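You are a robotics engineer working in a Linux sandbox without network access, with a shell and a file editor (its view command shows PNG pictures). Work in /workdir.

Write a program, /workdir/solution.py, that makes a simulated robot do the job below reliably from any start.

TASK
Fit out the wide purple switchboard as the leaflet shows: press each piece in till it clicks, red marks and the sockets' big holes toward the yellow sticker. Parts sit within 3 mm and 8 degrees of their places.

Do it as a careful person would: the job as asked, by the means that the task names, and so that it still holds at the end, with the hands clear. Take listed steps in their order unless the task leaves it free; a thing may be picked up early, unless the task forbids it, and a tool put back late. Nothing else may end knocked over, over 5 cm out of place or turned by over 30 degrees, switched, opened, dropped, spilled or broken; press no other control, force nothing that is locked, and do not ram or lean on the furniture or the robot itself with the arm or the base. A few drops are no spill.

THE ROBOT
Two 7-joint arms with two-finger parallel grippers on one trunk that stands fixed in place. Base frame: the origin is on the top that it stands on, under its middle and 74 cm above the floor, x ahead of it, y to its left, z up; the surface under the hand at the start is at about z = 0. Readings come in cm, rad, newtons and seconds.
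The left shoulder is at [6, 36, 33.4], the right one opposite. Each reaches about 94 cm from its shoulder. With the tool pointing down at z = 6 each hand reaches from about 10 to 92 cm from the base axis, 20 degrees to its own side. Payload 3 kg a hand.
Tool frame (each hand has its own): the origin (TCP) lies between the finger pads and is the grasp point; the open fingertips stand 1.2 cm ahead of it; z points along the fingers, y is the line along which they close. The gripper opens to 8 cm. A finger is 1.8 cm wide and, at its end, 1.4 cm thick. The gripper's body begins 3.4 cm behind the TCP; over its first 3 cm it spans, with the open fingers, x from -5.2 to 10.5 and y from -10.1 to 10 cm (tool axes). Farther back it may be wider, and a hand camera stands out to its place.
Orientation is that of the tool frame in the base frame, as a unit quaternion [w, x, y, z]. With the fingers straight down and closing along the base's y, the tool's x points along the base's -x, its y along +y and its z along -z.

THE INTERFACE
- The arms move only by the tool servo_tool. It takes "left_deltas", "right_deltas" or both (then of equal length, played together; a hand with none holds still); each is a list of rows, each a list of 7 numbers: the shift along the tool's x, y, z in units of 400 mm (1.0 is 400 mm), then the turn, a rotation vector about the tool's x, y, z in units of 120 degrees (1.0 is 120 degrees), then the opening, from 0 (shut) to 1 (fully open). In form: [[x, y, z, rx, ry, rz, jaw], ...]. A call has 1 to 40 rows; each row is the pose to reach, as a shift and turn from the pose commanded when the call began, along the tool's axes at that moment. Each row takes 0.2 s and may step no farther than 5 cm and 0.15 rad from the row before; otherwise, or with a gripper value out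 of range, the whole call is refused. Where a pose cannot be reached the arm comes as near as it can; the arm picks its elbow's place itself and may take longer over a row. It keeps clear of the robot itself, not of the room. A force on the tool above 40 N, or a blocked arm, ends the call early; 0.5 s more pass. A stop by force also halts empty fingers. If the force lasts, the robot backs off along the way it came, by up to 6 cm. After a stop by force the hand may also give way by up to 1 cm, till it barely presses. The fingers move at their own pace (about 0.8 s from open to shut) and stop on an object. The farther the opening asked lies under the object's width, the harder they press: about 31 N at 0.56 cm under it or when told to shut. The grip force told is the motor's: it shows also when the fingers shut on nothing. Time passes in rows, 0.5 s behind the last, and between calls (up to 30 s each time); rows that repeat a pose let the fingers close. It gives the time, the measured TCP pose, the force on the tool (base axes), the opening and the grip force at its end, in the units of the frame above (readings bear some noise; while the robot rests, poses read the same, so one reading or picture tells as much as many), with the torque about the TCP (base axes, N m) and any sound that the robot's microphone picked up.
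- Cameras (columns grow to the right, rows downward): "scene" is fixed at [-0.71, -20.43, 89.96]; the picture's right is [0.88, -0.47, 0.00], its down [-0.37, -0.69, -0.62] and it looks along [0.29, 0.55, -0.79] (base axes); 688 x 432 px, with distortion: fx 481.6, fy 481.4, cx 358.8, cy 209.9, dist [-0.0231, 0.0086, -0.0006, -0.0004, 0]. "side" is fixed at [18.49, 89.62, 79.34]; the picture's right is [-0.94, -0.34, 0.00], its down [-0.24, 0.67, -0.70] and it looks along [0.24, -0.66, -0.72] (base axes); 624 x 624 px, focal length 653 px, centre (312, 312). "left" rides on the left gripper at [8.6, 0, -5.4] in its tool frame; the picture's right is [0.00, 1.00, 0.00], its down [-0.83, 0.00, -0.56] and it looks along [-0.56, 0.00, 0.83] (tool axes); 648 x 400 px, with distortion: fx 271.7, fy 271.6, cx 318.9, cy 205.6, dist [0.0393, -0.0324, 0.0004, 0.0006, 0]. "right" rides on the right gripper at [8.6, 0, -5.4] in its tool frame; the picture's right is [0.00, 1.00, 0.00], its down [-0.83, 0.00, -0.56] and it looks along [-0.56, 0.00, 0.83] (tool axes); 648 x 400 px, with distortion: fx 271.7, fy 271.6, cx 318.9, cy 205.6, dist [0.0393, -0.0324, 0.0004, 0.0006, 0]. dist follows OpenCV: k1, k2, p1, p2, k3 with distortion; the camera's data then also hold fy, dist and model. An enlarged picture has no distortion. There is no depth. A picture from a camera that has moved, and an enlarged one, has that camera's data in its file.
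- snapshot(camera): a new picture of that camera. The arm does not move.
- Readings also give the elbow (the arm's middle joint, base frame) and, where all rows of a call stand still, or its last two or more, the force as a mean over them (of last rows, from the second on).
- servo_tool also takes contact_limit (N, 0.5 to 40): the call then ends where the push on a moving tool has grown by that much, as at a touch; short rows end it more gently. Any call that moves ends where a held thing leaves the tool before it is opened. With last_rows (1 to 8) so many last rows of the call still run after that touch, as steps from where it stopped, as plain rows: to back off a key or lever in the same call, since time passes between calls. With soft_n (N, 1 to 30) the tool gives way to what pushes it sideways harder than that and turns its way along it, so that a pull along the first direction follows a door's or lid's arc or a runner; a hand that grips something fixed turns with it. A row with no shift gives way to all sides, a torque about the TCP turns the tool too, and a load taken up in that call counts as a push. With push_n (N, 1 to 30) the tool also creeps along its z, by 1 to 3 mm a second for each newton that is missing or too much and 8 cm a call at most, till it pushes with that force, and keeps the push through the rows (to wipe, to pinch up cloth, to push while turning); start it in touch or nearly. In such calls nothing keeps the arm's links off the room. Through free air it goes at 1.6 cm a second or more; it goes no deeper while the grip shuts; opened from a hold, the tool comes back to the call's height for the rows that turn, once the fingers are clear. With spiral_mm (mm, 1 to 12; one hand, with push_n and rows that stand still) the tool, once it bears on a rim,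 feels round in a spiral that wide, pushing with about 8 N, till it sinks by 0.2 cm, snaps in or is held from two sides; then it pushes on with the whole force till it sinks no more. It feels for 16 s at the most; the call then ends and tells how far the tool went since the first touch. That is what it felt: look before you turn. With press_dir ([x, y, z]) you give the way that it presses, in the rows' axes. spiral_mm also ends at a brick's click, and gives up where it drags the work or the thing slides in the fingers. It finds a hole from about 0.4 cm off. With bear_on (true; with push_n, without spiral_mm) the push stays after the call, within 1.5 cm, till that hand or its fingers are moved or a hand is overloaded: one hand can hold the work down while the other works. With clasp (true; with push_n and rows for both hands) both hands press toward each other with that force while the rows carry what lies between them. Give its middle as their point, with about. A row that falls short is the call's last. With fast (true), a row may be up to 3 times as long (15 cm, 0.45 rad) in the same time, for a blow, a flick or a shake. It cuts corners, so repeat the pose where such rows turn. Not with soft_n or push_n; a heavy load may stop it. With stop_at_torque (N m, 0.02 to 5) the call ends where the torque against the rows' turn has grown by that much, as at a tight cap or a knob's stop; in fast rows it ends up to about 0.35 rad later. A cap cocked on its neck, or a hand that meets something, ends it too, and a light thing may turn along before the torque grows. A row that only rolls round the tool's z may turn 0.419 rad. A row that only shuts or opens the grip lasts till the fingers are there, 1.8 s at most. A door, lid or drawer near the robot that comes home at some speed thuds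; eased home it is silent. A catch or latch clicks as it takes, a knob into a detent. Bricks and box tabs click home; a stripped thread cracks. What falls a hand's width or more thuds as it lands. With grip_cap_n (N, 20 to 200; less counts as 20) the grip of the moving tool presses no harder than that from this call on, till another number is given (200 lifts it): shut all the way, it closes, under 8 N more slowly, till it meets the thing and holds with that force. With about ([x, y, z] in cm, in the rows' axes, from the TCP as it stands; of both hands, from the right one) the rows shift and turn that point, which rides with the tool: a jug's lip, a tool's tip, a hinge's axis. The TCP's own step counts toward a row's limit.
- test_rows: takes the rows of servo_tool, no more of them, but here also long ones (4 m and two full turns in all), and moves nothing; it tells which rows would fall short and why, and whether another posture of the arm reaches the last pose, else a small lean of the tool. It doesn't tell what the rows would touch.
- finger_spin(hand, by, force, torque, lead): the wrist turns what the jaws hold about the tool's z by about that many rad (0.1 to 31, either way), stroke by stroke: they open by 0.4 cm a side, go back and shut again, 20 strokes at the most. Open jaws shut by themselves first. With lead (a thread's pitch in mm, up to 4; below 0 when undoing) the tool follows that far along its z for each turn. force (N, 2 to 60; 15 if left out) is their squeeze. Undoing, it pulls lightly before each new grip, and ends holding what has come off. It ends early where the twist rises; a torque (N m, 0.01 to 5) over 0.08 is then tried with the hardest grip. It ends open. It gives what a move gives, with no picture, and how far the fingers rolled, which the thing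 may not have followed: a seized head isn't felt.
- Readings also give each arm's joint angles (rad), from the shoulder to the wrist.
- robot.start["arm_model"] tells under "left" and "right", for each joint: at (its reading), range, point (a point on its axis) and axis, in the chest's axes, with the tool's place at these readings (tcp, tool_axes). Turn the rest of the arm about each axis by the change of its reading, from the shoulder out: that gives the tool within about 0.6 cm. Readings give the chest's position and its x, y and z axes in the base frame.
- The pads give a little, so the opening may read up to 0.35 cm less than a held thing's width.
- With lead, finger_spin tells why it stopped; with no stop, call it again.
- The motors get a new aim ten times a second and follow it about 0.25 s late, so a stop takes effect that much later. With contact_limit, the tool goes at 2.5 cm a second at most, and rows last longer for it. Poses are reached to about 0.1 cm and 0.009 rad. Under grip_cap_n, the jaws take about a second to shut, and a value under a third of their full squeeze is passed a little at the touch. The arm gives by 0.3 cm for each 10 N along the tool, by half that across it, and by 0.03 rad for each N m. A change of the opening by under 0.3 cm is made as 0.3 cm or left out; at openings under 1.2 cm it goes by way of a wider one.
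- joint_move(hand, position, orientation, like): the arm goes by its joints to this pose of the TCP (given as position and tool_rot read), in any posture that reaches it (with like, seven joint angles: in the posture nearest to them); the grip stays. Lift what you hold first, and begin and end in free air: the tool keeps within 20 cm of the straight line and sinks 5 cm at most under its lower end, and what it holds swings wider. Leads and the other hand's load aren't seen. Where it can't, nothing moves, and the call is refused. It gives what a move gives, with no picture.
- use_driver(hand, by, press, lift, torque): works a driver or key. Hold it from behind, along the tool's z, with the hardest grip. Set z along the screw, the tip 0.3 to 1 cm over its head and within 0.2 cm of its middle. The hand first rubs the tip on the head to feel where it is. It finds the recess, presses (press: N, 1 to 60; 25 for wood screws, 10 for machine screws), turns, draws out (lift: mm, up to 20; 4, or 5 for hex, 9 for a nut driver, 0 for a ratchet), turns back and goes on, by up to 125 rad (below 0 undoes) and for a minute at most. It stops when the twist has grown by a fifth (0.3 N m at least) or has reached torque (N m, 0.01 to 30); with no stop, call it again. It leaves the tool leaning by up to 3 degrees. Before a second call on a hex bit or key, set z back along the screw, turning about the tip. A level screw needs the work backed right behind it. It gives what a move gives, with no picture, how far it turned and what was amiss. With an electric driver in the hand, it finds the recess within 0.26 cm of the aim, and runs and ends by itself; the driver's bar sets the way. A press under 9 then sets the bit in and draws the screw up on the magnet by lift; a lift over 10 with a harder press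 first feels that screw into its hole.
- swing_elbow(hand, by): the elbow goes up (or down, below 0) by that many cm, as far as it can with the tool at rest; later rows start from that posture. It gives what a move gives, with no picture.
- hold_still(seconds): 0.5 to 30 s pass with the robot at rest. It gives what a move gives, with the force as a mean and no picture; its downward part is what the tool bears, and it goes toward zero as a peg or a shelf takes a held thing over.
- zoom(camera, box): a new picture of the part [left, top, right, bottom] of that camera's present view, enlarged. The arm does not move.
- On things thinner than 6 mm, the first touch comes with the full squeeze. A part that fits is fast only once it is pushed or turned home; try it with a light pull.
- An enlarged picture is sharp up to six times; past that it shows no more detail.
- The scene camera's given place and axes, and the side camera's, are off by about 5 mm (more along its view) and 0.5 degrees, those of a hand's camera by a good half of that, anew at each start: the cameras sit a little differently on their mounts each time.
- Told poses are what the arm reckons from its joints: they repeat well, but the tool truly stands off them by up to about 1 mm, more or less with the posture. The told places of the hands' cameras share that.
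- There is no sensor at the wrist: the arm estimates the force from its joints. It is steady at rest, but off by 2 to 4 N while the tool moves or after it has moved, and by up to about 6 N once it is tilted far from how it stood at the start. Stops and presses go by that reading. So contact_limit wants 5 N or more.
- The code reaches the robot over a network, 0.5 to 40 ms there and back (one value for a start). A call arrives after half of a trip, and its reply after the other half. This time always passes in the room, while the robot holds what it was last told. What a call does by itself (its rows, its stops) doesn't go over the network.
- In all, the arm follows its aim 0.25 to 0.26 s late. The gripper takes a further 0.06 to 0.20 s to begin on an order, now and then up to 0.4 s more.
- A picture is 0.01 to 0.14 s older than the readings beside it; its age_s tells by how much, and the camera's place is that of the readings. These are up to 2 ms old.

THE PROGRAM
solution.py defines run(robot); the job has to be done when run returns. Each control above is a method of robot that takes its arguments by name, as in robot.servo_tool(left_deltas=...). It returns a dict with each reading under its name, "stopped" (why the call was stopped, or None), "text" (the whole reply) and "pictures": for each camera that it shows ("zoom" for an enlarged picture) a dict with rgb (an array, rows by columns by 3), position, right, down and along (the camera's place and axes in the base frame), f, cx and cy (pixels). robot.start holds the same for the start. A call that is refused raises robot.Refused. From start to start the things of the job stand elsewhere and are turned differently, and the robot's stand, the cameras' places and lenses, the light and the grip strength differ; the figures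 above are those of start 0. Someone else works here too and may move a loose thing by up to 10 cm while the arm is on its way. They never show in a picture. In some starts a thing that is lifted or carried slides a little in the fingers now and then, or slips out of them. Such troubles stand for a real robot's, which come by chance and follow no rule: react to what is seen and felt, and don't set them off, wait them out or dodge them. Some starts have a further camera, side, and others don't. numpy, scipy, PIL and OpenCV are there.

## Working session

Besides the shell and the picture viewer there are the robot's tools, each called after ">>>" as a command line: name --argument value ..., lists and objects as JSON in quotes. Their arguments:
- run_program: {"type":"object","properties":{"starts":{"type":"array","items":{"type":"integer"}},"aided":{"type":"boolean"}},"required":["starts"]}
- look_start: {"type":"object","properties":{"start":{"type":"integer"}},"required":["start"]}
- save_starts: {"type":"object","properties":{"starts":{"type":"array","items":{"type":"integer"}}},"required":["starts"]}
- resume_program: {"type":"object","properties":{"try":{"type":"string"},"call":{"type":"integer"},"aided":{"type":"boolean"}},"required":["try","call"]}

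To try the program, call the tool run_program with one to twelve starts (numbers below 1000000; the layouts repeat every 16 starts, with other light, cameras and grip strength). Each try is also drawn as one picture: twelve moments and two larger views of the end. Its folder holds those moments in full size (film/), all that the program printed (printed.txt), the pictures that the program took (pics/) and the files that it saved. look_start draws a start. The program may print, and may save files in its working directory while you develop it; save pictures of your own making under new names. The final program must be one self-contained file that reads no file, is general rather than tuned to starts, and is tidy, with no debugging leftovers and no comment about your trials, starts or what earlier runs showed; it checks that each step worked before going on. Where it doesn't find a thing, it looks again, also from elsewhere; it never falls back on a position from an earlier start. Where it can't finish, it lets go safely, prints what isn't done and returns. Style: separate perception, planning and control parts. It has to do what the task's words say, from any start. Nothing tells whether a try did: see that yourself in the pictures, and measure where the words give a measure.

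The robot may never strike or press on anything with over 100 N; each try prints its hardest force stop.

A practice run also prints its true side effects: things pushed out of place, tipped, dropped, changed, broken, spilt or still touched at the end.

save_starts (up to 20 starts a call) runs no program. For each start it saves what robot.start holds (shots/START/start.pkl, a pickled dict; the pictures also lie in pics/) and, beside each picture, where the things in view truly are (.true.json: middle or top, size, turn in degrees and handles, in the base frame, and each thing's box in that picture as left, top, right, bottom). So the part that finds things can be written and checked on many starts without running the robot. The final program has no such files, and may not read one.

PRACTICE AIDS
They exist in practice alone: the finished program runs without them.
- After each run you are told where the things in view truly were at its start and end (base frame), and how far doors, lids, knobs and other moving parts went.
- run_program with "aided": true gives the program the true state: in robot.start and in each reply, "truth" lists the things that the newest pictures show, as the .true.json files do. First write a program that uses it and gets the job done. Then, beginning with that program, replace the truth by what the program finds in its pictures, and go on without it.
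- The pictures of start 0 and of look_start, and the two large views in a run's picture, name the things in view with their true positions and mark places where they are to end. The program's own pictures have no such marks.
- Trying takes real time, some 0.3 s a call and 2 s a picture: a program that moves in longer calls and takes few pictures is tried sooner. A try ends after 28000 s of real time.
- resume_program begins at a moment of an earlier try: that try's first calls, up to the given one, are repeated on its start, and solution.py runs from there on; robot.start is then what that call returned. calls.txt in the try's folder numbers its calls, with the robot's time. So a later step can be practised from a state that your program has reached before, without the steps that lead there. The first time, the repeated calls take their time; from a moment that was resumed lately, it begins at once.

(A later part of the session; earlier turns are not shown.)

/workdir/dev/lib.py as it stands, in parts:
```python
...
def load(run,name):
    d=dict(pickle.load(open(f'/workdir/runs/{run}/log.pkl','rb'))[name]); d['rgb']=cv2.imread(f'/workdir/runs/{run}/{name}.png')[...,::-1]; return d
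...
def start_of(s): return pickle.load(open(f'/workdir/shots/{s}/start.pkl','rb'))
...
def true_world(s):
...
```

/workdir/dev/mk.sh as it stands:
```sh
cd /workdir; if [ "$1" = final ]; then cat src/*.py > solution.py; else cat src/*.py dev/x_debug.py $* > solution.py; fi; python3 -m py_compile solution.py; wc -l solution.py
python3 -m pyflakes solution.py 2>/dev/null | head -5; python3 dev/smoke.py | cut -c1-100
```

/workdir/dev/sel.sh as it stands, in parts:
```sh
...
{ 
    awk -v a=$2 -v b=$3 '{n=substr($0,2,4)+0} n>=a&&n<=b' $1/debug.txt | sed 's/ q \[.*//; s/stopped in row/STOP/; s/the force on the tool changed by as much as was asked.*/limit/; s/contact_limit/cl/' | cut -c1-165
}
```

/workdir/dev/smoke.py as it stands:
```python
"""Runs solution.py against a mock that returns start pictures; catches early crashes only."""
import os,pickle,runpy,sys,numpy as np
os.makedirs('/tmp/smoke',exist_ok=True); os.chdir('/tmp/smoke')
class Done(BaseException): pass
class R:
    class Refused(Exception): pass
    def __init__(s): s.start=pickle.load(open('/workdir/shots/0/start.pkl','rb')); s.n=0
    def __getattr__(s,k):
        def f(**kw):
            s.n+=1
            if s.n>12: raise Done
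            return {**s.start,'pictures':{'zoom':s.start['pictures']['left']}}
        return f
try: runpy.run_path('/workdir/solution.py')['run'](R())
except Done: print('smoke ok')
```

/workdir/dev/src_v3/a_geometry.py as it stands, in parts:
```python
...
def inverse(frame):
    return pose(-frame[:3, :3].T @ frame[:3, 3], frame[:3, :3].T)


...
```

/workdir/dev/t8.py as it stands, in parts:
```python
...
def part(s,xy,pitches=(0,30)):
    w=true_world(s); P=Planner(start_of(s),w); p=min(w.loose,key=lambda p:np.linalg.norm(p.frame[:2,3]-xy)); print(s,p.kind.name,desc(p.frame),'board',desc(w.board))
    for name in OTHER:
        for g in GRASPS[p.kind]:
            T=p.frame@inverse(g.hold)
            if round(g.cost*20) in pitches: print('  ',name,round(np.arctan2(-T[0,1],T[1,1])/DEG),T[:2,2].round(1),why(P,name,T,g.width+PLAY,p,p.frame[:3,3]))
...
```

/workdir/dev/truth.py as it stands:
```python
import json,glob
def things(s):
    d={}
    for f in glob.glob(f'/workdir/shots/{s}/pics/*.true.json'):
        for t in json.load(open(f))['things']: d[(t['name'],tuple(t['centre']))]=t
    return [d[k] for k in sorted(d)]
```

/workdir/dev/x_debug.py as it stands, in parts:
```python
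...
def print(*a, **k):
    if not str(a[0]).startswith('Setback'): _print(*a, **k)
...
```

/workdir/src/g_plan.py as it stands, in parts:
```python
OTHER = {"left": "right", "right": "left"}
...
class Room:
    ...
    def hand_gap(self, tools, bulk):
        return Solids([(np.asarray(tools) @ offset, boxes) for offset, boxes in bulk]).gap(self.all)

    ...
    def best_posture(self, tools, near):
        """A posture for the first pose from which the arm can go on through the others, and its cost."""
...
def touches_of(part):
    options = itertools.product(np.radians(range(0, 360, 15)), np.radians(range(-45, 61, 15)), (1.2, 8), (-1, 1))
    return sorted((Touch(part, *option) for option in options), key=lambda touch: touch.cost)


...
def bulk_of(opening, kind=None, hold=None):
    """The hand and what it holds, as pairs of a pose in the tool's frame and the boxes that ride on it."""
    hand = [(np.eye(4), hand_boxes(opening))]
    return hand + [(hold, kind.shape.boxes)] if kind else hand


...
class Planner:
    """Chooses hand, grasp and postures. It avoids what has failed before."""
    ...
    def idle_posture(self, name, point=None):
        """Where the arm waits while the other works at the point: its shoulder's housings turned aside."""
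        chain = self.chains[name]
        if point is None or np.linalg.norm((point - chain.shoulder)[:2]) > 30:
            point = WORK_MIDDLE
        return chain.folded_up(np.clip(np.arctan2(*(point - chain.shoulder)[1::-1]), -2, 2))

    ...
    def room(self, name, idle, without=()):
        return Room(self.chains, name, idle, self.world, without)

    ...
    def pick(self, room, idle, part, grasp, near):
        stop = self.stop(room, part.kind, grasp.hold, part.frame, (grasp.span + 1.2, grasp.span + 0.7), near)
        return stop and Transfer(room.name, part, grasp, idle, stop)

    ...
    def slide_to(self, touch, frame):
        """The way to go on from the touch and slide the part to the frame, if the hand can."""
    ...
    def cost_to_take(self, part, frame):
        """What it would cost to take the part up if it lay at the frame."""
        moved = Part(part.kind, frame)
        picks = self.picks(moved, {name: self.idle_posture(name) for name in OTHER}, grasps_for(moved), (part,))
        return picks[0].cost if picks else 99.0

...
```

>>> run_program --starts '[64,78,70,77,65]'

```text
start 64: the program ran to its end; ended at 45 s after 19 calls; force stops 0; side effects: none; picture: runs/044_start64/film.png
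truly, at the start (base frame, cm): wide purple switchboard middle [37.7, 25.7, 2.5], turned -93.0 degrees; clip-in switch middle [21.5, 39.4, 1.1], turned 59.0 degrees; clip-in switch middle [47.3, 49.3, 1.1], turned -97.0 degrees; clip-in switch middle [23.5, 32.2, 1.1], turned 116.0 degrees; clip-in switch middle [15.0, 25.1, 1.1], turned -74.0 degrees; clip-in switch middle [34.8, 48.4, 1.1], turned -159.0 degrees; clip-in blank middle [59.0, 53.3, 0.9], turned -113.0 degrees; neon indicator middle [21.4, 17.1, 1.1], turned 142.0 degrees; clip-in socket middle [25.5, 2.1, 0.8], turned 50.0 degrees; clip-in socket middle [36.7, 4.8, 0.8], turned 32.0 degrees; fan regulator middle [10.4, 9.7, 2.0], turned 147.0 degrees; fuse holder middle [45.2, -4.5, 0.9], turned 110.0 degrees; regulator knob middle [21.8, 25.5, 0.9], turned -139.0 degrees; blue fuse middle [23.3, 11.0, 1.4], turned -75.0 degrees; switchboard leaflet middle [61.9, 24.5, 13.3], turned -90.0 degrees; yellow lamp dome middle [44.0, -15.0, 2.9], turned -90.0 degrees
truly, at the end (base frame, cm): wide purple switchboard middle [37.7, 25.7, 2.5], turned -93.0 degrees; clip-in switch middle [21.5, 39.4, 1.1], turned 59.0 degrees; clip-in switch middle [47.3, 49.3, 1.1], turned -97.0 degrees; clip-in switch middle [23.5, 32.2, 1.1], turned 116.0 degrees; clip-in switch middle [15.0, 25.1, 1.1], turned -74.0 degrees; clip-in switch middle [34.8, 48.4, 1.1], turned -159.0 degrees; clip-in blank middle [59.0, 53.3, 0.9], turned -113.0 degrees; neon indicator middle [21.4, 17.1, 1.1], turned 142.0 degrees; clip-in socket middle [25.5, 2.1, 0.8], turned 50.0 degrees; clip-in socket middle [36.7, 4.8, 0.8], turned 32.0 degrees; fan regulator middle [10.4, 9.7, 2.0], turned 147.0 degrees; fuse holder middle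 [45.2, -4.5, 0.9], turned 110.0 degrees; regulator knob middle [21.8, 25.5, 0.9], turned -139.0 degrees; blue fuse middle [23.3, 11.0, 1.4], turned -75.0 degrees
Not fitted: socket, socket, regulator, fuse holder, switch, switch, switch, switch, switch, blank, neon indicator, knob, fuse.

start 78: the program ran to its end; ended at 454 s after 228 calls; force stops 0; side effects: none; picture: runs/044_start78/film.png
truly, at the start (base frame, cm): wide purple switchboard middle [31.5, 9.5, 2.5], turned -90.0 degrees; clip-in switch middle [31.3, 34.1, 1.1], turned -178.0 degrees; clip-in switch middle [57.1, 38.0, 1.1], turned -105.0 degrees; clip-in switch middle [39.4, 29.4, 1.1], turned -107.0 degrees; clip-in switch middle [17.9, 27.9, 1.1], turned 46.0 degrees; clip-in switch middle [24.1, 36.7, 1.1], turned 72.0 degrees; clip-in blank middle [43.0, 22.7, 0.9], turned -177.0 degrees; neon indicator middle [41.9, -21.8, 1.1], turned 72.0 degrees; clip-in socket middle [17.2, -12.4, 0.8], turned -69.0 degrees; clip-in socket middle [34.1, -10.5, 0.8], turned 75.0 degrees; fan regulator middle [27.9, -19.8, 2.0], turned 144.0 degrees; fuse holder middle [41.7, -10.9, 0.9], turned -176.0 degrees; regulator knob middle [24.2, -12.1, 0.9], turned 15.0 degrees; blue fuse middle [14.7, -0.4, 1.4], turned -20.0 degrees; switchboard leaflet middle [56.9, 9.5, 13.3], turned -90.0 degrees; long side middle [45.0, 51.0, 2.0], turned -2.0 degrees
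truly, at the end (base frame, cm): wide purple switchboard middle [31.5, 9.5, 2.5], turned -90.0 degrees; clip-in switch middle [27.5, 16.7, 4.7], turned -90.0 degrees; clip-in switch middle [27.5, 2.3, 4.7], turned -90.0 degrees; clip-in switch middle [27.5, 13.1, 4.7], turned -90.0 degrees; clip-in switch middle [27.5, 9.5, 4.7], turned -90.0 degrees; clip-in switch middle [27.5, 5.9, 4.7], turned -89.0 degrees; clip-in blank middle [43.0, 22.7, 0.9], turned -177.0 degrees; neon indicator middle [41.9, -21.8, 1.1], turned 72.0 degrees; clip-in socket middle [17.2, -12.4, 0.8], turned -69.0 degrees; clip-in socket middle [34.1, -10.5, 0.8], turned 75.0 degrees; fan regulator middle [27.9, -19.8, 2.0], turned 144.0 degrees; fuse holder middle [41.7, -10.9, 0.9], turned -176.0 degrees; regulator knob middle [24.2, -12.1, 0.9], turned 15.0 degrees; blue fuse middle [14.7, -0.4, 1.4], turned -20.0 degrees
Not fitted: socket, socket, regulator, fuse holder, blank, neon indicator, knob, fuse.

start 70: the program ran to its end; ended at 48 s after 19 calls; force stops 0; side effects: none; picture: runs/044_start70/film.png
truly, at the start (base frame, cm): wide purple switchboard middle [37.7, 24.7, 2.5], turned -91.0 degrees; clip-in switch middle [16.2, 46.5, 1.1], turned -107.0 degrees; clip-in switch middle [42.2, 45.7, 1.1], turned 106.0 degrees; clip-in switch middle [10.5, 22.4, 1.1], turned -152.0 degrees; clip-in switch middle [59.8, 52.1, 1.1], turned -142.0 degrees; clip-in switch middle [20.8, 54.0, 1.1], turned 19.0 degrees; clip-in blank middle [21.0, 30.3, 0.9], turned -112.0 degrees; neon indicator middle [11.1, 4.6, 1.1], turned 130.0 degrees; clip-in socket middle [26.5, 4.8, 0.8], turned 8.0 degrees; clip-in socket middle [41.6, 5.2, 0.8], turned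 -96.0 degrees; fan regulator middle [43.9, -3.3, 2.0], turned 77.0 degrees; fuse holder middle [32.4, -3.4, 0.9], turned 14.0 degrees; regulator knob middle [16.6, 19.5, 0.9], turned -110.0 degrees; blue fuse middle [22.4, 17.8, 1.4], turned 35.0 degrees; switchboard leaflet middle [61.9, 24.5, 13.3], turned -90.0 degrees; long side middle [50.0, 66.0, 2.0], turned -2.0 degrees
truly, at the end (base frame, cm): wide purple switchboard middle [37.7, 24.7, 2.5], turned -91.0 degrees; clip-in switch middle [16.2, 46.5, 1.1], turned -107.0 degrees; clip-in switch middle [42.2, 45.7, 1.1], turned 106.0 degrees; clip-in switch middle [10.5, 22.4, 1.1], turned -152.0 degrees; clip-in switch middle [59.8, 52.1, 1.1], turned -142.0 degrees; clip-in switch middle [20.8, 54.0, 1.1], turned 19.0 degrees; clip-in blank middle [21.0, 30.3, 0.9], turned -112.0 degrees; neon indicator middle [11.1, 4.6, 1.1], turned 130.0 degrees; clip-in socket middle [26.5, 4.8, 0.8], turned 8.0 degrees; clip-in socket middle [41.6, 5.2, 0.8], turned -96.0 degrees; fan regulator middle [43.9, -3.3, 2.0], turned 77.0 degrees; fuse holder middle [32.4, -3.4, 0.9], turned 14.0 degrees; regulator knob middle [16.6, 19.5, 0.9], turned -110.0 degrees; blue fuse middle [22.4, 17.8, 1.4], turned 35.0 degrees
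Not fitted: socket, socket, regulator, fuse holder, switch, switch, switch, switch, switch, blank, neon indicator, knob, fuse.

start 77: the program ran to its end; ended at 44 s after 19 calls; force stops 0; side effects: none; picture: runs/044_start77/film.png
truly, at the start (base frame, cm): wide purple switchboard middle [30.4, 10.4, 2.5], turned -88.0 degrees; clip-in switch middle [30.6, 32.4, 1.1], turned -70.0 degrees; clip-in switch middle [14.3, 8.6, 1.1], turned -105.0 degrees; clip-in switch middle [12.6, 15.8, 1.1], turned 0.0 degrees; clip-in switch middle [39.7, 33.3, 1.1], turned -30.0 degrees; clip-in switch middle [19.8, 38.0, 1.1], turned 49.0 degrees; clip-in blank middle [12.2, 25.0, 0.9], turned -20.0 degrees; neon indicator middle [39.3, -21.1, 1.1], turned 166.0 degrees; clip-in socket middle [14.7, -23.5, 0.8], turned 138.0 degrees; clip-in socket middle [11.6, -0.6, 0.8], turned 120.0 degrees; fan regulator middle [50.3, -13.8, 2.0], turned 7.0 degrees; fuse holder middle [4.7, -13.2, 0.9], turned 60.0 degrees; regulator knob middle [26.5, -13.7, 0.9], turned -115.0 degrees; blue fuse middle [19.4, -11.4, 1.4], turned -144.0 degrees; switchboard leaflet middle [54.9, 14.6, 13.3], turned -86.0 degrees; long side middle [45.0, 51.0, 2.0], turned -2.0 degrees
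truly, at the end (base frame, cm): wide purple switchboard middle [30.4, 10.4, 2.5], turned -88.0 degrees; clip-in switch middle [30.6, 32.4, 1.1], turned -70.0 degrees; clip-in switch middle [14.3, 8.6, 1.1], turned -105.0 degrees; clip-in switch middle [12.6, 15.8, 1.1], turned 0.0 degrees; clip-in switch middle [39.7, 33.3, 1.1], turned -30.0 degrees; clip-in switch middle [19.8, 38.0, 1.1], turned 49.0 degrees; clip-in blank middle [12.2, 25.0, 0.9], turned -20.0 degrees; neon indicator middle [39.3, -21.1, 1.1], turned 166.0 degrees; clip-in socket middle [14.7, -23.5, 0.8], turned 138.0 degrees; clip-in socket middle [11.6, -0.6, 0.8], turned 120.0 degrees; fan regulator middle [50.3, -13.8, 2.0], turned 7.0 degrees; fuse holder middle [4.7, -13.2, 0.9], turned 60.0 degrees; regulator knob middle [26.5, -13.7, 0.9], turned -115.0 degrees; blue fuse middle [19.4, -11.4, 1.4], turned -144.0 degrees
Not fitted: socket, socket, regulator, fuse holder, switch, switch, switch, switch, switch, blank, neon indicator, knob, fuse.

start 65: the program ran to its end; ended at 46 s after 19 calls; force stops 0; side effects: none; picture: runs/044_start65/film.png
truly, at the start (base frame, cm): wide purple switchboard middle [33.3, 8.8, 2.5], turned -86.0 degrees; clip-in switch middle [18.8, 10.2, 1.1], turned 53.0 degrees; clip-in switch middle [28.7, 35.7, 1.1], turned -10.0 degrees; clip-in switch middle [36.5, 30.3, 1.1], turned -104.0 degrees; clip-in switch middle [38.2, 39.4, 1.1], turned -50.0 degrees; clip-in switch middle [16.5, 18.2, 1.1], turned 76.0 degrees; clip-in blank middle [55.1, 32.8, 0.9], turned -150.0 degrees; neon indicator middle [17.4, 2.0, 1.1], turned 52.0 degrees; clip-in socket middle [22.2, -11.8, 0.8], turned -69.0 degrees; clip-in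 socket middle [30.3, -12.0, 0.8], turned -87.0 degrees; fan regulator middle [39.7, -12.2, 2.0], turned -164.0 degrees; fuse holder middle [41.2, -22.2, 0.9], turned 45.0 degrees; regulator knob middle [16.7, 24.1, 0.9], turned 169.0 degrees; blue fuse middle [7.6, 11.1, 1.4], turned -140.0 degrees; long side middle [45.0, 51.0, 2.0], turned -2.0 degrees; switchboard leaflet middle [54.9, 6.3, 13.3], turned -89.0 degrees
truly, at the end (base frame, cm): wide purple switchboard middle [33.3, 8.8, 2.5], turned -86.0 degrees; clip-in switch middle [18.8, 10.2, 1.1], turned 53.0 degrees; clip-in switch middle [28.7, 35.7, 1.1], turned -10.0 degrees; clip-in switch middle [36.5, 30.3, 1.1], turned -104.0 degrees; clip-in switch middle [38.2, 39.4, 1.1], turned -50.0 degrees; clip-in switch middle [16.5, 18.2, 1.1], turned 76.0 degrees; clip-in blank middle [55.1, 32.8, 0.9], turned -150.0 degrees; neon indicator middle [17.4, 2.0, 1.1], turned 52.0 degrees; clip-in socket middle [22.2, -11.8, 0.8], turned -69.0 degrees; clip-in socket middle [30.3, -12.0, 0.8], turned -87.0 degrees; fan regulator middle [39.7, -12.2, 2.0], turned -164.0 degrees; fuse holder middle [41.2, -22.2, 0.9], turned 45.0 degrees; regulator knob middle [16.7, 24.1, 0.9], turned 169.0 degrees; blue fuse middle [7.6, 11.1, 1.4], turned -140.0 degrees
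Not fitted: socket, socket, regulator, fuse holder, switch, switch, switch, switch, switch, blank, neon indicator, knob, fuse.
```

```bash
cd /workdir/runs; for r in 044_start*; do echo $r; grep "TEST\|part_astray\|SETBACK\|push_n\|TOUCH" $r/debug.txt | sed 's/ q \[.*//; s/stopped in row/STOP/' | cut -c1-220; done
```

```text
044_start64
[  18 t  15.5 r   70] =========== TEST switch [21.56 39.28 -0.  ] y59.1 t0.0 -> None
044_start65
[  18 t  15.6 r   79] =========== TEST knob [16.72 23.84 -0.  ] y169.3 t0.0 -> None
044_start70
[  18 t  15.4 r   80] =========== TEST blank [21.01 30.41 -0.  ] y67.9 t0.0 -> None
044_start77
044_start78
[  18 t  15.4 r   77] =========== TEST switch [57.35 37.99  0.  ] y-105.5 t0.0 -> [61.  35.5  0. ] y-105.5 t0.0
[  25 t  57.3 r   92]       servo l 12 {'push_n': 7} [56.29 35.08  3.52] F [-1.3  3.2  7.7] o 7.97  
[  35 t  73.6 r  111] part_astray switch near [61.   35.5   0.85] views 2: [60.81 35.67  0.01] y-105.1 t0.4 score 0.96 sup 0.96 (9.8s)
[  93 t 179.2 r  169] !!!!!! SETBACK a part slipped out of the right hand
[ 115 t 225.6 r  256] part_astray switch near [39.15 34.24  1.27] views 3: [39.16 34.17  0.06] y-70.6 t1.2 score 1.00 sup 1.00 (13.2s)
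[ 176 t 347.7 r  329] next_transfer =========== switch (7.2, -4, -1.35) left from [60.81 35.67  0.01] y-105.1 t0.4 cost 4.2 grasp 1.8 TOUCH 6.8 tilt 15 STAGE [52.81 35.67  0.01] y-105.1 t0.4 (2.5s)
[ 188 t 376.7 r  342]       servo l 20 {'push_n': 7} [48.27 35.2   3.46] F [ 2.5 -0.2  5.8] o 8.0  
[ 198 t 391.8 r  359] part_astray switch near [52.81 35.66  0.86] views 2: [52.87 35.78  0.  ] y-104.2 t0.0 score 0.89 sup 1.00 (9.1s)
```

```bash
cd /workdir/dev; export OMP_NUM_THREADS=1; cat > mv5.py <<'E'
from lib import *
half=int(sys.argv[1])
cases=pickle.load(open(f'mv1_{half}.pkl','rb'))
for s,i,F in cases:
    if F[0,3]>40: continue
    st=start_of(s); w=true_world(s); pl=Planner(st,w); part=w.loose[i]
    post={n:pl.idle_posture(n) for n in OTHER}
    T=part.frame.copy(); T[:2,3]=F[:2,3]
    if pl.cost_to_take(part,T)<99: continue
    ways=[]
    for name in OTHER:
        idle=pl.idle_posture(OTHER[name],T[:3,3]); room=pl.room(name,idle,(part,))
        for t in touches_of(part):
            if room.hand_gap(T@inverse(t.hold),bulk_of(t.span+1.2))<.3 or room.best_posture([T@inverse(t.hold)],post[name])[1]==np.inf: continue
            p=pl.pick(room,idle,part,t,post[name]); x=p and pl.slide_to(p,T)
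            if x: ways.append(x)
    print(s,part.kind.name,part.frame[:2,3].round(1),F[:2,3].round(1),len(ways),min((round(float(x.cost),1) for x in ways),default=None),flush=True)
E
(python3 mv5.py 0 > mv1_0.txt &  python3 mv5.py 1 > mv1_1.txt; wait); cat mv1_0.txt mv1_1.txt
```

```text
0 switch [21.5 39.4] [14.  45.2] 4 6.7
0 switch [21.5 39.4] [16.9 37. ] 0 None
0 switch [23.5 32.2] [16.7 33.9] 0 None
2 socket [22.1 35.4] [17.5 38.8] 0 None
2 socket [22.1 35.4] [17.3 41.1] 0 None
2 socket [22.1 35.4] [17.3 41.6] 0 None
2 socket [22.1 35.4] [17.  32.1] 0 None
2 socket [22.1 35.4] [24.4 40.7] 0 None
2 knob [20.8 28.3] [17.1 32.1] 0 None
2 knob [20.8 28.3] [17.4 34.9] 0 None
4 switch [24.7 34.3] [16.6 31.3] 5 4.4
4 knob [14.7  7. ] [8.7 3. ] 11 3.5
6 blank [21.  30.3] [18.8 36.1] 0 None
6 blank [21.  30.3] [18.1 36.9] 0 None
8 switch [21.2 39.1] [15.9 35. ] 4 7.2
8 switch [21.2 39.1] [16.5 42.2] 21 5.1
8 switch [24.3 30.8] [16.8 33. ] 0 None
12 switch [24.2 35.6] [17.1 30. ] 4 7.0
1 knob [16.7 24.1] [16.3 30.4] 0 None
1 knob [16.7 24.1] [ 8.  25.6] 0 None
3 switch [20.  26.9] [15.4 32.5] 0 None
5 fuse [15.4 27.3] [16.6 33.2] 8 6.7
5 switch [22.1 43.9] [14.8 45.2] 24 4.8
11 fuse [11.8 21.7] [ 2.4 23.5] 3 5.9
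13 blank [12.2 25. ] [ 5.4 25. ] 0 None
13 blank [12.2 25. ] [15.2 29.8] 0 None
```

```bash
cd /workdir/dev; sed -i 's/^_T=.*/_T={(21.5,39.4):(13.6,45.2),(24.7,34.3):(16.2,31.5),(14.7,7):(8.4,2.8),(21.2,39.1):(15.9,35.5),(15.4,27.3):(16.3,33.2),(11.8,21.7):(2.4,23.7)}/; s/<1.2:/<0.45:/' x_slide2.py; sed -i 's/^_T={(21.5,39.4):(13.6,45.2),/_T={/' x_slide2.py; bash mk.sh dev/x_slide2.py
```

```text
2563 solution.py
Stopping: the left hand fell short.
Not fitted: socket, socket, regulator, fuse holder, switch, switch, switch, switch, switch, blank, n
```

>>> run_program --starts '[68,72,69,75]'

```text
start 68: the program ran to its end; ended at 1031 s after 462 calls; force stops 1, the hardest at 40 N; side effects: none; picture: runs/045_start68/film.png
truly, at the start (base frame, cm): wide purple switchboard middle [31.5, 9.5, 2.5], turned -90.0 degrees; clip-in switch middle [3.2, 23.2, 1.1], turned -168.0 degrees; clip-in switch middle [50.0, 36.6, 1.1], turned -63.0 degrees; clip-in switch middle [42.7, 24.4, 1.1], turned -173.0 degrees; clip-in switch middle [10.0, 17.3, 1.1], turned -171.0 degrees; clip-in switch middle [24.7, 34.3, 1.1], turned -142.0 degrees; clip-in blank middle [33.3, 33.2, 0.9], turned -75.0 degrees; neon indicator middle [44.9, -20.3, 1.1], turned -105.0 degrees; clip-in socket middle [14.4, -14.1, 0.8], turned 138.0 degrees; clip-in socket middle [27.4, -11.4, 0.8], turned -15.0 degrees; fan regulator middle [40.4, -10.0, 2.0], turned -105.0 degrees; fuse holder middle [30.5, -20.0, 0.9], turned 54.0 degrees; regulator knob middle [14.7, 7.1, 0.9], turned 34.0 degrees; blue fuse middle [20.2, 1.9, 1.4], turned 31.0 degrees; switchboard leaflet middle [56.9, 9.5, 13.3], turned -90.0 degrees; long side middle [45.0, 51.0, 2.0], turned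 -2.0 degrees
truly, at the end (base frame, cm): wide purple switchboard middle [31.5, 9.6, 2.5], turned -90.0 degrees; clip-in switch middle [27.5, 6.0, 4.7], turned -90.0 degrees; clip-in switch middle [27.5, 9.6, 4.7], turned -90.0 degrees; clip-in switch middle [27.5, 16.8, 4.7], turned -90.0 degrees; clip-in switch middle [27.5, 13.2, 4.7], turned -90.0 degrees; clip-in switch middle [27.5, 2.4, 4.7], turned -91.0 degrees; clip-in blank middle [33.3, 33.2, 0.9], turned -75.0 degrees; neon indicator middle [44.9, -20.3, 1.1], turned -105.0 degrees; clip-in socket middle [14.4, -14.1, 0.8], turned 138.0 degrees; clip-in socket middle [27.4, -11.4, 0.8], turned -15.0 degrees; fan regulator middle [34.5, 0.5, 4.6], turned -90.0 degrees; fuse holder middle [30.5, -20.0, 0.9], turned 54.0 degrees; regulator knob middle [34.5, 0.5, 6.3], turned -90.0 degrees; blue fuse middle [20.2, 1.9, 1.4], turned 31.0 degrees
Not fitted: socket, socket, fuse holder, blank, neon indicator, fuse.

start 72: the program ran to its end; ended at 312 s after 159 calls; force stops 0; side effects: none; picture: runs/045_start72/film.png
truly, at the start (base frame, cm): wide purple switchboard middle [35.4, 12.9, 2.5], turned -90.0 degrees; clip-in switch middle [29.1, 34.3, 1.1], turned -6.0 degrees; clip-in switch middle [21.2, 39.1, 1.1], turned -166.0 degrees; clip-in switch middle [56.7, 41.6, 1.1], turned -43.0 degrees; clip-in switch middle [13.1, 15.7, 1.1], turned -172.0 degrees; clip-in switch middle [24.3, 30.8, 1.1], turned -179.0 degrees; clip-in blank middle [41.5, 32.5, 0.9], turned -84.0 degrees; neon indicator middle [45.3, -5.6, 1.1], turned 120.0 degrees; clip-in socket middle [39.1, -16.7, 0.8], turned -1.0 degrees; clip-in socket middle [18.1, -1.0, 0.8], turned 159.0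 degrees; fan regulator middle [54.8, -14.2, 2.0], turned -149.0 degrees; fuse holder middle [32.7, -7.2, 0.9], turned 77.0 degrees; regulator knob middle [23.7, 20.7, 0.9], turned -46.0 degrees; blue fuse middle [31.6, -17.6, 1.4], turned 31.0 degrees; switchboard leaflet middle [61.9, 14.5, 13.3], turned -90.0 degrees; long side middle [50.0, 56.0, 2.0], turned -2.0 degrees
truly, at the end (base frame, cm): wide purple switchboard middle [35.4, 13.0, 2.5], turned -90.0 degrees; clip-in switch middle [31.4, 20.2, 4.7], turned -90.0 degrees; clip-in switch middle [31.5, 5.8, 4.7], turned -90.0 degrees; clip-in switch middle [31.4, 9.4, 4.7], turned -89.0 degrees; clip-in switch middle [31.4, 13.0, 4.7], turned -90.0 degrees; clip-in switch middle [31.4, 16.6, 4.7], turned -89.0 degrees; clip-in blank middle [41.5, 32.5, 0.9], turned -84.0 degrees; neon indicator middle [45.3, -5.6, 1.1], turned 120.0 degrees; clip-in socket middle [39.1, -16.7, 0.8], turned -1.0 degrees; clip-in socket middle [18.1, -1.0, 0.8], turned 159.0 degrees; fan regulator middle [54.8, -14.2, 2.0], turned -149.0 degrees; fuse holder middle [32.7, -7.2, 0.9], turned 77.0 degrees; regulator knob middle [23.7, 20.7, 0.9], turned -46.0 degrees; blue fuse middle [31.6, -17.6, 1.4], turned 31.0 degrees
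Not fitted: socket, socket, regulator, fuse holder, blank, neon indicator, knob, fuse.

start 69: the program ran to its end; ended at 1808 s after 588 calls; force stops 0; side effects: none; picture: runs/045_start69/film.png
truly, at the start (base frame, cm): wide purple switchboard middle [36.5, 19.5, 2.5], turned -90.0 degrees; clip-in switch middle [23.7, 12.1, 1.1], turned -16.0 degrees; clip-in switch middle [29.9, 41.2, 1.1], turned 113.0 degrees; clip-in switch middle [38.0, 38.2, 1.1], turned 85.0 degrees; clip-in switch middle [44.6, 46.5, 1.1], turned 21.0 degrees; clip-in switch middle [22.1, 43.9, 1.1], turned 47.0 degrees; clip-in blank middle [37.8, 44.7, 0.9], turned 153.0 degrees; neon indicator middle [39.3, 1.2, 1.1], turned -66.0 degrees; clip-in socket middle [28.0, -9.0, 0.8], turned 71.0 degrees; clip-in socket middle [15.4, -0.7, 0.8], turned -59.0 degrees; fan regulator middle [27.5, 0.8, 2.0], turned -86.0 degrees; fuse holder middle [39.7, -8.7, 0.9], turned -80.0 degrees; regulator knob middle [16.9, 12.1, 0.9], turned 99.0 degrees; blue fuse middle [15.4, 27.3, 1.4], turned -33.0 degrees; switchboard leaflet middle [60.1, 19.5, 13.3], turned -87.0 degrees; long side middle [50.0, 61.0, 2.0], turned -2.0 degrees
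truly, at the end (base frame, cm): wide purple switchboard middle [36.5, 19.5, 2.5], turned -90.0 degrees; clip-in switch middle [23.7, 12.1, 1.1], turned -16.0 degrees; clip-in switch middle [29.9, 41.2, 1.1], turned 113.0 degrees; clip-in switch middle [38.0, 38.2, 1.1], turned 85.0 degrees; clip-in switch middle [44.6, 46.5, 1.1], turned 21.0 degrees; clip-in switch middle [22.1, 43.9, 1.1], turned 47.0 degrees; clip-in blank middle [37.8, 44.7, 0.9], turned 153.0 degrees; neon indicator middle [39.3, 1.2, 1.1], turned -66.0 degrees; clip-in socket middle [28.0, -9.0, 0.8], turned 71.0 degrees; clip-in socket middle [15.4, -0.7, 0.8], turned -59.0 degrees; fan regulator middle [27.5, 0.8, 2.0], turned -86.0 degrees; fuse holder middle [39.7, -8.7, 0.9], turned -80.0 degrees; regulator knob middle [16.9, 12.1, 0.9], turned 99.0 degrees; blue fuse middle [37.0, 30.5, 1.8], turned 86.0 degrees
Stopping: the fuse cannot be brought to its place.
Not fitted: socket, socket, regulator, fuse holder, switch, switch, switch, switch, switch, blank, neon indicator, knob, fuse.

start 75: the program ran to its end; ended at 1565 s after 466 calls; force stops 0; side effects: none; picture: runs/045_start75/film.png
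truly, at the start (base frame, cm): wide purple switchboard middle [37.8, 7.7, 2.5], turned -95.0 degrees; clip-in switch middle [25.0, 1.8, 1.1], turned -164.0 degrees; clip-in switch middle [23.3, 33.3, 1.1], turned -173.0 degrees; clip-in switch middle [22.9, 12.1, 1.1], turned 124.0 degrees; clip-in switch middle [21.7, 21.7, 1.1], turned 167.0 degrees; clip-in switch middle [41.5, 30.2, 1.1], turned -147.0 degrees; clip-in blank middle [43.9, 40.6, 0.9], turned 120.0 degrees; neon indicator middle [9.5, 4.7, 1.1], turned -171.0 degrees; clip-in socket middle [26.0, -13.7, 0.8], turned 52.0 degrees; clip-in socket middle [14.3, -15.2, 0.8], turned 29.0 degrees; fan regulator middle [43.6, -12.0, 2.0], turned 72.0 degrees; fuse holder middle [41.8, -22.7, 0.9], turned 79.0 degrees; regulator knob middle [35.9, -14.6, 0.9], turned 66.0 degrees; blue fuse middle [11.8, 21.7, 1.4], turned -76.0 degrees; switchboard leaflet middle [61.4, 11.5, 13.3], turned -92.0 degrees; long side middle [50.0, 51.0, 2.0], turned -2.0 degrees
truly, at the end (base frame, cm): wide purple switchboard middle [37.8, 7.7, 2.5], turned -95.0 degrees; clip-in switch middle [25.0, 1.8, 1.1], turned -164.0 degrees; clip-in switch middle [23.3, 33.3, 1.1], turned -173.0 degrees; clip-in switch middle [22.9, 12.1, 1.1], turned 124.0 degrees; clip-in switch middle [21.7, 21.7, 1.1], turned 167.0 degrees; clip-in switch middle [41.5, 30.2, 1.1], turned -147.0 degrees; clip-in blank middle [43.9, 40.6, 0.9], turned 120.0 degrees; neon indicator middle [9.5, 4.7, 1.1], turned -171.0 degrees; clip-in socket middle [26.0, -13.7, 0.8], turned 52.0 degrees; clip-in socket middle [14.3, -15.2, 0.8], turned 29.0 degrees; fan regulator middle [43.6, -12.0, 2.0], turned 72.0 degrees; fuse holder middle [41.8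, -22.7, 0.9], turned 79.0 degrees; regulator knob middle [35.9, -14.6, 0.9], turned 66.0 degrees; blue fuse middle [41.7, 18.2, 1.8], turned 86.0 degrees
Stopping: the fuse cannot be brought to its place.
Not fitted: socket, socket, regulator, fuse holder, switch, switch, switch, switch, switch, blank, neon indicator, knob, fuse.
```

```bash
cd /workdir/runs; for r in 045_start*; do echo $r; grep "TEST\|part_astray\|SETBACK\|push_n\|TOUCH\|the force on the tool went\|above 40\|exceed" $r/debug.txt | sed 's/ q \[.*//; s/stopped in row/STOP/' | cut -c1-220 | head -$([ $r = 045_start68 ] && echo 50 || echo 9); done; grep -n -i "stop" 045_start68/debug.txt | grep -v "as much as was asked" | cut -c1-400
```

```text
045_start68
[  41 t  89.0 r  144] =========== TEST knob [14.68  7.12 -0.  ] y35.5 t0.0 -> [ 8.4  2.8 -0. ] y35.5 t0.0
[  43 t 100.8 r  150] !!!!!! SETBACK the knob has to be taken in another way
[  43 t 100.8 r  154] =========== TEST switch [24.55 34.34 -0.  ] y-141.9 t0.0 -> [16.2 31.5 -0. ] y-141.9 t0.0
[  52 t 124.5 r  167]       servo r 23 {'push_n': 7} [20.88 33.64  3.57] F [ 1.9 -0.1  6.1] o 7.99  
[  58 t 130.9 r  181] part_astray switch near [16.2  31.5   0.85] views 2: [16.71 31.48  0.  ] y-142.3 t0.0 score 1.00 sup 1.00 (9.8s)
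[ 184 t 368.2 r  342] !!!!!! SETBACK the right hand fell short
[ 208 t 421.1 r  426] !!!!!! SETBACK the right hand fell short
[ 211 t 422.9 r  440] part_astray switch near [ 3.4  22.94  1.11] views 3: [ 3.13 23.23  0.01] y-168.0 t0.4 score 1.00 sup 1.00 (10.9s)
[ 222 t 448.6 r  456] !!!!!! SETBACK the right arm finds no free way
[ 263 t 535.3 r  525] next_transfer =========== switch (7.2, -4, -1.35) right from [16.71 31.48  0.  ] y-142.3 t0.0 cost 5.5 grasp 2.5 TOUCH 6.8 tilt 30 STAGE [24.71 31.48  0.  ] y-142.3 t0.0 (8.2s)
[ 271 t 556.8 r  535] !!!!!! SETBACK the fingertip did not meet the switch
[ 295 t 608.0 r  641] part_astray switch near [16.73 31.58  0.98] views 2: [16.69 31.5   0.05] y-142.3 t1.9 score 1.00 sup 1.00 (10.0s)
[ 295 t 608.0 r  650] next_transfer =========== switch (7.2, -4, -1.35) right from [16.69 31.5   0.05] y-142.3 t1.9 cost 6.1 grasp 3.2 TOUCH 6.8 tilt 45 STAGE [24.69 31.5   0.05] y-142.3 t1.9 (8.5s)
[ 302 t 638.1 r  661] !!!!!! SETBACK the fingertip did not meet the switch
[ 324 t 689.4 r  760] part_astray switch near [16.8  31.33  1.03] views 2: [16.76 31.54  0.05] y-142.4 t1.5 score 1.00 sup 1.00 (10.2s)
[ 324 t 689.4 r  768] next_transfer =========== switch (7.2, -4, -1.35) right from [16.76 31.54  0.05] y-142.4 t1.5 cost 6.5 grasp 3.2 TOUCH 6.8 tilt 46 STAGE [24.76 31.54  0.05] y-142.4 t1.5 (8.2s)
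[ 331 t 719.9 r  780] !!!!!! SETBACK the fingertip did not meet the switch
[ 353 t 771.5 r  879] part_astray switch near [16.77 31.57  0.98] views 2: [16.74 31.5   0.  ] y-142.3 t0.0 score 1.00 sup 1.00 (8.6s)
[ 353 t 771.5 r  886] next_transfer =========== switch (7.2, -4, -1.35) right from [16.74 31.5   0.  ] y-142.3 t0.0 cost 5.9 grasp 2.5 TOUCH 6.8 tilt 30 STAGE [20.74 31.5   0.  ] y-142.3 t0.0 (7.3s)
[ 361 t 801.7 r  898] !!!!!! SETBACK the fingertip did not meet the switch
[ 383 t 852.6 r 1052] part_astray switch near [16.5  31.6   1.01] views 2: [16.7  31.49  0.05] y-142.3 t1.5 score 1.00 sup 1.00 (14.7s)
[ 383 t 852.6 r 1066] next_transfer =========== switch (7.2, -4, -1.35) right from [16.7  31.49  0.05] y-142.3 t1.5 cost 7.9 grasp 4.0 TOUCH 6.8 tilt 59 STAGE [20.4  29.96  0.05] y-142.3 t1.5 (12.9s)
[ 390 t 894.7 r 1082]       servo r 11 {'push_n': 7} [21.11 34.74  3.41] F [-3.6  1.2  6.1] o 7.99  
[ 396 t 901.5 r 1102] part_astray switch near [20.41 29.98  0.89] views 2: [19.98 30.03  0.06] y-142.4 t2.9 score 0.93 sup 1.00 (13.9s)
045_start69
[  18 t  16.7 r   75] =========== TEST fuse [15.45 27.19  0.  ] y-33.7 t0.0 -> [16.3 33.2  0. ] y-33.7 t0.0
[  28 t  67.6 r   96]       servo r 15 {'push_n': 7} [14.23 26.3   4.08] F [0.9 0.4 6.4] o 8.0  
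[  35 t  74.7 r  121] part_astray fuse near [16.3  33.2   1.35] views 2: [16.04 30.61  0.06] y-33.2 t2.9 score 0.93 sup 0.99 (11.0s)
[  35 t  74.7 r  142] next_transfer =========== fuse (-10.8, 3, -0.95) right from [16.04 30.61  0.06] y-33.2 t2.9 cost 5.5 grasp 3.2 TOUCH 6.8 tilt 48 STAGE [19.1  23.22  0.06] y-33.2 t2.9 (17.5s)
[  41 t 115.1 r  158] !!!!!! SETBACK the fingertip did not meet the fuse
[  65 t 166.3 r  242] part_astray fuse near [15.88 30.74  1.09] views 3: [15.93 30.6   0.  ] y-32.6 t0.0 score 0.96 sup 0.96 (9.2s)
[  65 t 166.3 r  264] next_transfer =========== fuse (-10.8, 3, -0.95) right from [15.93 30.6   0.  ] y-32.6 t0.0 cost 6.9 grasp 4.0 TOUCH 6.8 tilt 60 STAGE [15.93 22.6   0.  ] y-32.6 t0.0 (19.5s)
[  72 t 211.1 r  281]       servo r 21 {'push_n': 7} [14.21 18.09  2.95] F [-0.5  0.3  1.3] o 8.0  
[  83 t 222.4 r  297] part_astray fuse near [15.93 22.6   1.35] views 4: [17.52 25.28  0.11] y117.3 t9.9 score 0.00 sup 0.14 (8.5s)
045_start72
[  18 t  15.6 r   72] =========== TEST switch [21.17 38.98  0.  ] y-165.9 t0.0 -> [15.9 35.5  0. ] y-165.9 t0.0
[  25 t  60.8 r   90]       servo l 16 {'push_n': 7} [18.93 40.57  3.11] F [ 1.1  5.2 -0.4] o 8.0  
[  33 t  72.3 r  128] part_astray switch near [15.9  35.5   0.85] views 2: [19.81 37.93  0.06] y-166.0 t2.8 score 1.00 sup 1.00 (20.3s)
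045_start75
[  18 t  14.6 r   74] =========== TEST fuse [11.84 21.89  0.  ] y-76.0 t0.0 -> [ 2.4 23.7  0. ] y-76.0 t0.0
[  25 t  64.3 r   93]       servo l 25 {'push_n': 7} [ 5.21 23.36  4.06] F [1.5 0.5 5.2] o 1.19  
[  34 t  81.9 r  104] !!!!!! SETBACK the right hand fell short
[  37 t  83.4 r  127] part_astray fuse near [ 2.4  23.7   1.35] views 3: [ 4.17 23.3   0.02] y102.7 t1.0 score 0.96 sup 0.96 (11.2s)
[  75 t 171.8 r  186] !!!!!! SETBACK the fuse does not stand in its place
[ 100 t 226.0 r  282] part_astray fuse near [41.34 19.62  6.1 ] views 4: [42.24 18.45  6.91] y114.8 t164.9 score 0.22 sup 0.61 (13.0s)
[ 107 t 248.6 r  301] part_astray fuse near [ 2.4 23.7  2.2] views 2: [ 2.02 24.83  3.77] y-109.6 t152.0 score 0.00 sup 0.37 (9.3s)
[ 142 t 377.2 r  475] !!!!!! SETBACK no fuse is to be seen where it can be taken
[ 162 t 436.0 r  559] part_astray fuse near [ 2.4 23.7  2.2] views 2: [ 1.9  24.87  3.72] y-111.5 t151.8 score 0.00 sup 0.37 (8.2s)
118:[ 103 t 216.1 r  235]       servo r 33 {'contact_limit': 28} [27.45 16.81  6.59] F [-1.3 -1.   2. ] o 3.4 stopped in row 14 (right hand): the force on the tool passed its limit at 40 N (the readings are from after the stop); the commanded pose is now the measured one snap q [ 0.96  0.52  0.21  2.13 -0.22  0.51 -0.24]
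```

```bash
cd /workdir/runs; show(){ awk -v a=$2 -v b=$3 '{n=$0; sub(/^\[ */,"",n); n=n+0; if (n>=a && n<=b) print}' $1/debug.txt | sed 's/stopped in row \([0-9]*\).* q \[/STOP \1 q [/' | cut -c1-210; echo; }; show 045_start68 266 272; show 045_start68 298 302; show 045_start68 329 331;  show 045_start68 359 361; show 045_start68 386 390; show 045_start68 48 52; show 045_start69 38 41; show 045_start69 69 72; show 045_start72 22 26; grep -n "^ *27[01]\b" 045_start68/calls.txt | cut -c1-600
```

```text
[ 266 t 547.7 r  530]       joint r 0  [21.12 33.8  13.98] F [-1.3 -1.8 -0.4] o 6.4   q [ 0.58  0.88  0.82  1.74 -0.21  0.54 -1.07]
[ 267 t 547.7 r  531] review switch [16.77 31.61  0.  ] y-142.1 t0.0 (0.2s)
[ 268 t 549.2 r  532]       servo r 1  [21.13 33.78 13.98] F [-1.2 -1.7 -0.5] o 7.99   q [ 0.58  0.88  0.82  1.74 -0.21  0.53 -1.07]
[ 269 t 553.2 r  533]       servo r 17 {'contact_limit': 12} [21.1  33.93  6.29] F [-1.   0.6  0.4] o 7.99   q [ 0.64  1.02  0.74  1.69 -0.25  0.44 -1.09]
[ 270 t 555.5 r  534]       servo r 10 {'contact_limit': 12} [20.32 34.66  4.7 ] F [-1.5 -2.5 -0.4] o 7.99   q [ 0.69  1.05  0.72  1.66 -0.26  0.42 -1.08]
[ 271 t 556.8 r  535]       servo r 20 {'contact_limit': 6} [20.29 34.64  4.62] F [-2.2 -1.2 -0.9] o 7.99   q [ 0.69  1.06  0.72  1.65 -0.26  0.42 -1.08]
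[ 271 t 556.8 r  535] !!!!!! SETBACK the fingertip did not meet the switch
[ 272 t 558.3 r  535]       servo r 5  [21.16 33.94 13.98] F [-1.2  1.1 -0.8] o 7.99   q [ 0.58  0.88  0.82  1.73 -0.21  0.54 -1.06]

[ 298 t 629.2 r  657] review switch [16.71 31.63  0.05] y-142.9 t1.9 (0.2s)
[ 299 t 630.1 r  658]       servo r 1  [21.76 33.06 14.03] F [-2.4 -1.3 -0.6] o 7.99   q [0.6  0.82 0.76 1.8  0.49 0.45 1.47]
[ 300 t 634.3 r  659]       servo r 18 {'contact_limit': 12} [21.84 33.24  5.74] F [-0.9 -0.1 -3.1] o 7.99   q [0.65 1.   0.72 1.73 0.48 0.37 1.38]
[ 301 t 636.6 r  660]       servo r 9 {'contact_limit': 12} [20.45 34.54  4.28] F [-3.1 -2.5  0.5] o 7.99   q [0.69 1.05 0.72 1.69 0.48 0.34 1.38]
[ 302 t 638.1 r  661]       servo r 15 {'contact_limit': 6} [20.47 34.54  4.15] F [-3.7 -1.8  0.7] o 7.99   q [0.69 1.05 0.72 1.68 0.48 0.34 1.38]
[ 302 t 638.1 r  661] !!!!!! SETBACK the fingertip did not meet the switch

[ 329 t 716.0 r  778]       servo r 18 {'contact_limit': 12} [22.08 31.95  5.78] F [-1.2  1.2 -0.6] o 7.99   q [0.54 1.04 0.84 1.89 0.37 0.04 1.59]
[ 330 t 718.4 r  779]       servo r 9 {'contact_limit': 12} [21.12 33.61  4.2 ] F [-1.4  0.4 -0.1] o 7.99   q [0.61 1.08 0.81 1.81 0.37 0.04 1.61]
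[ 331 t 719.9 r  780]       servo r 14 {'contact_limit': 6} [21.13 33.6   4.09] F [-1.9 -0.2 -0.7] o 7.99   q [0.61 1.09 0.81 1.81 0.37 0.04 1.6 ]
[ 331 t 719.9 r  780] !!!!!! SETBACK the fingertip did not meet the switch

[ 359 t 798.0 r  897]       servo r 17 {'contact_limit': 12} [18.25 26.75  6.26] F [-1.2 -1.5  1.8] o 7.99   q [ 0.61  0.95  0.76  1.71 -0.15  0.86 -1.85]
[ 360 t 800.3 r  898]       servo r 10 {'contact_limit': 12} [17.09 26.79  4.63] F [-1.5  1.5  0.8] o 7.99   q [ 0.64  0.98  0.74  1.71 -0.16  0.84 -1.84]
[ 361 t 801.7 r  898]       servo r 19 {'contact_limit': 6} [17.1  26.79  4.63] F [-1.4  1.5  0.8] o 7.99   q [ 0.64  0.98  0.74  1.71 -0.16  0.84 -1.84]
[ 361 t 801.7 r  898] !!!!!! SETBACK the fingertip did not meet the switch

[ 386 t 883.3 r 1076]       servo r 1  [17.5  36.18 14.04] F [-1.5 -1.2 -1.1] o 7.99   q [1.04 1.17 0.29 0.91 0.69 1.56 1.03]
[ 387 t 887.0 r 1078]       servo r 16 {'contact_limit': 12} [17.35 36.33  6.53] F [-1.1  1.7 -0.5] o 7.99   q [1.06 1.36 0.29 0.74 0.66 1.55 1.  ]
[ 388 t 889.5 r 1079]       servo r 9 {'contact_limit': 12} [17.33 36.32  3.95] F [ 0.  -0.2  0.3] o 7.99   q [1.08 1.49 0.3  0.57 0.64 1.59 1.02]
[ 389 t 892.0 r 1080]       servo r 13 {'contact_limit': 6} [17.31 36.29  3.44] F [-0.7  1.   0.5] o 7.99 STOP 10 q [1.08 1.51 0.33 0.55 0.61 1.59 1.04]
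[ 390 t 894.7 r 1082]       servo r 11 {'push_n': 7} [21.11 34.74  3.41] F [-3.6  1.2  6.1] o 7.99   q [1.03 1.53 0.32 0.5  0.59 1.64 1.02]

[  48 t 110.5 r  159]       servo r 1  [29.85 34.56 13.98] F [-1.7 -1.4 -1.9] o 7.99   q [0.59 0.86 0.71 1.71 0.5  0.34 1.6 ]
[  49 t 114.7 r  160]       servo r 18 {'contact_limit': 12} [30.01 34.56  5.76] F [-1.1  0.5 -2.1] o 7.99   q [0.62 1.04 0.69 1.64 0.5  0.27 1.5 ]
[  50 t 117.2 r  162]       servo r 10 {'contact_limit': 12} [28.96 36.39  3.93] F [-2.9  0.5  0. ] o 7.99   q [0.69 1.11 0.67 1.56 0.49 0.25 1.52]
[  51 t 119.4 r  163]       servo r 12 {'contact_limit': 6} [28.95 36.47  3.59] F [-2.1  0.3  0.1] o 7.99 STOP 8 q [0.68 1.12 0.68 1.55 0.49 0.26 1.51]
[  52 t 124.5 r  167]       servo r 23 {'push_n': 7} [20.88 33.64  3.57] F [ 1.9 -0.1  6.1] o 7.99   q [0.65 1.08 0.79 1.79 0.56 0.04 1.45]

[  38 t 105.3 r  154]       servo r 1  [24.36 25.17 15.05] F [-0.1  0.1  0.9] o 8.0   q [0.72 0.7  0.51 1.66 0.25 1.11 1.02]
[  39 t 111.6 r  156]       servo r 29 {'contact_limit': 12} [18.44 25.79  6.38] F [0.2 0.6 1.9] o 8.0   q [0.74 0.9  0.54 1.64 0.35 1.04 0.95]
[  40 t 114.0 r  158]       servo r 9 {'contact_limit': 12} [16.74 25.87  5.06] F [1.  0.3 2.4] o 8.0   q [0.76 0.92 0.55 1.66 0.35 0.99 0.95]
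[  41 t 115.1 r  158]       servo r 16 {'contact_limit': 6} [16.74 25.87  5.06] F [1.1 0.3 2.3] o 8.0   q [0.76 0.92 0.55 1.66 0.35 0.99 0.95]
[  41 t 115.1 r  158] !!!!!! SETBACK the fingertip did not meet the fuse

[  69 t 201.7 r  276]       servo r 18 {'contact_limit': 12} [16.41 24.9   5.56] F [-0.4  0.9  2.8] o 8.0   q [0.7  0.82 0.54 1.92 1.08 0.77 0.7 ]
[  70 t 204.2 r  278]       servo r 10 {'contact_limit': 12} [14.21 26.24  4.45] F [1.2 1.1 2.6] o 8.0   q [0.74 0.86 0.56 1.89 1.1  0.72 0.68]
[  71 t 206.4 r  278]       servo r 13 {'contact_limit': 6} [14.13 26.2   4.04] F [0.1 0.6 3. ] o 8.0 STOP 8 q [0.73 0.87 0.56 1.89 1.12 0.72 0.67]
[  72 t 211.1 r  281]       servo r 21 {'push_n': 7} [14.21 18.09  2.95] F [-0.5  0.3  1.3] o 8.0   q [0.61 0.78 0.59 2.13 1.2  0.7  0.5 ]

[  22 t  53.2 r   86]       servo l 20 {'contact_limit': 12} [25.51 42.71  4.93] F [1.3 4.  1.2] o 8.0   q [-0.79  0.48  0.62  2.6  -0.57  1.31  0.17]
[  23 t  55.7 r   87]       servo l 10 {'contact_limit': 12} [23.05 43.33  3.86] F [0.3 2.8 0.8] o 8.0   q [-0.83  0.49  0.6   2.67 -0.64  1.25  0.2 ]
[  24 t  57.6 r   88]       servo l 13 {'contact_limit': 6} [23.03 43.38  3.48] F [0.3 3.5 3.7] o 8.0 STOP 7 q [-0.82  0.5   0.59  2.66 -0.64  1.24  0.21]
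[  25 t  60.8 r   90]       servo l 16 {'push_n': 7} [18.93 40.57  3.11] F [ 1.1  5.2 -0.4] o 8.0   q [-0.8   0.48  0.6   2.77 -0.63  1.15  0.28]
[  26 t  62.5 r   91]       servo l 6  [20.26 39.2  13.96] F [1.8 1.3 0.5] o 8.0   q [-0.84 -0.08  0.89  2.85 -0.15  1.37 -0.13]

270:270 563.9 s joint_move
271:271 566.2 s joint_move
```

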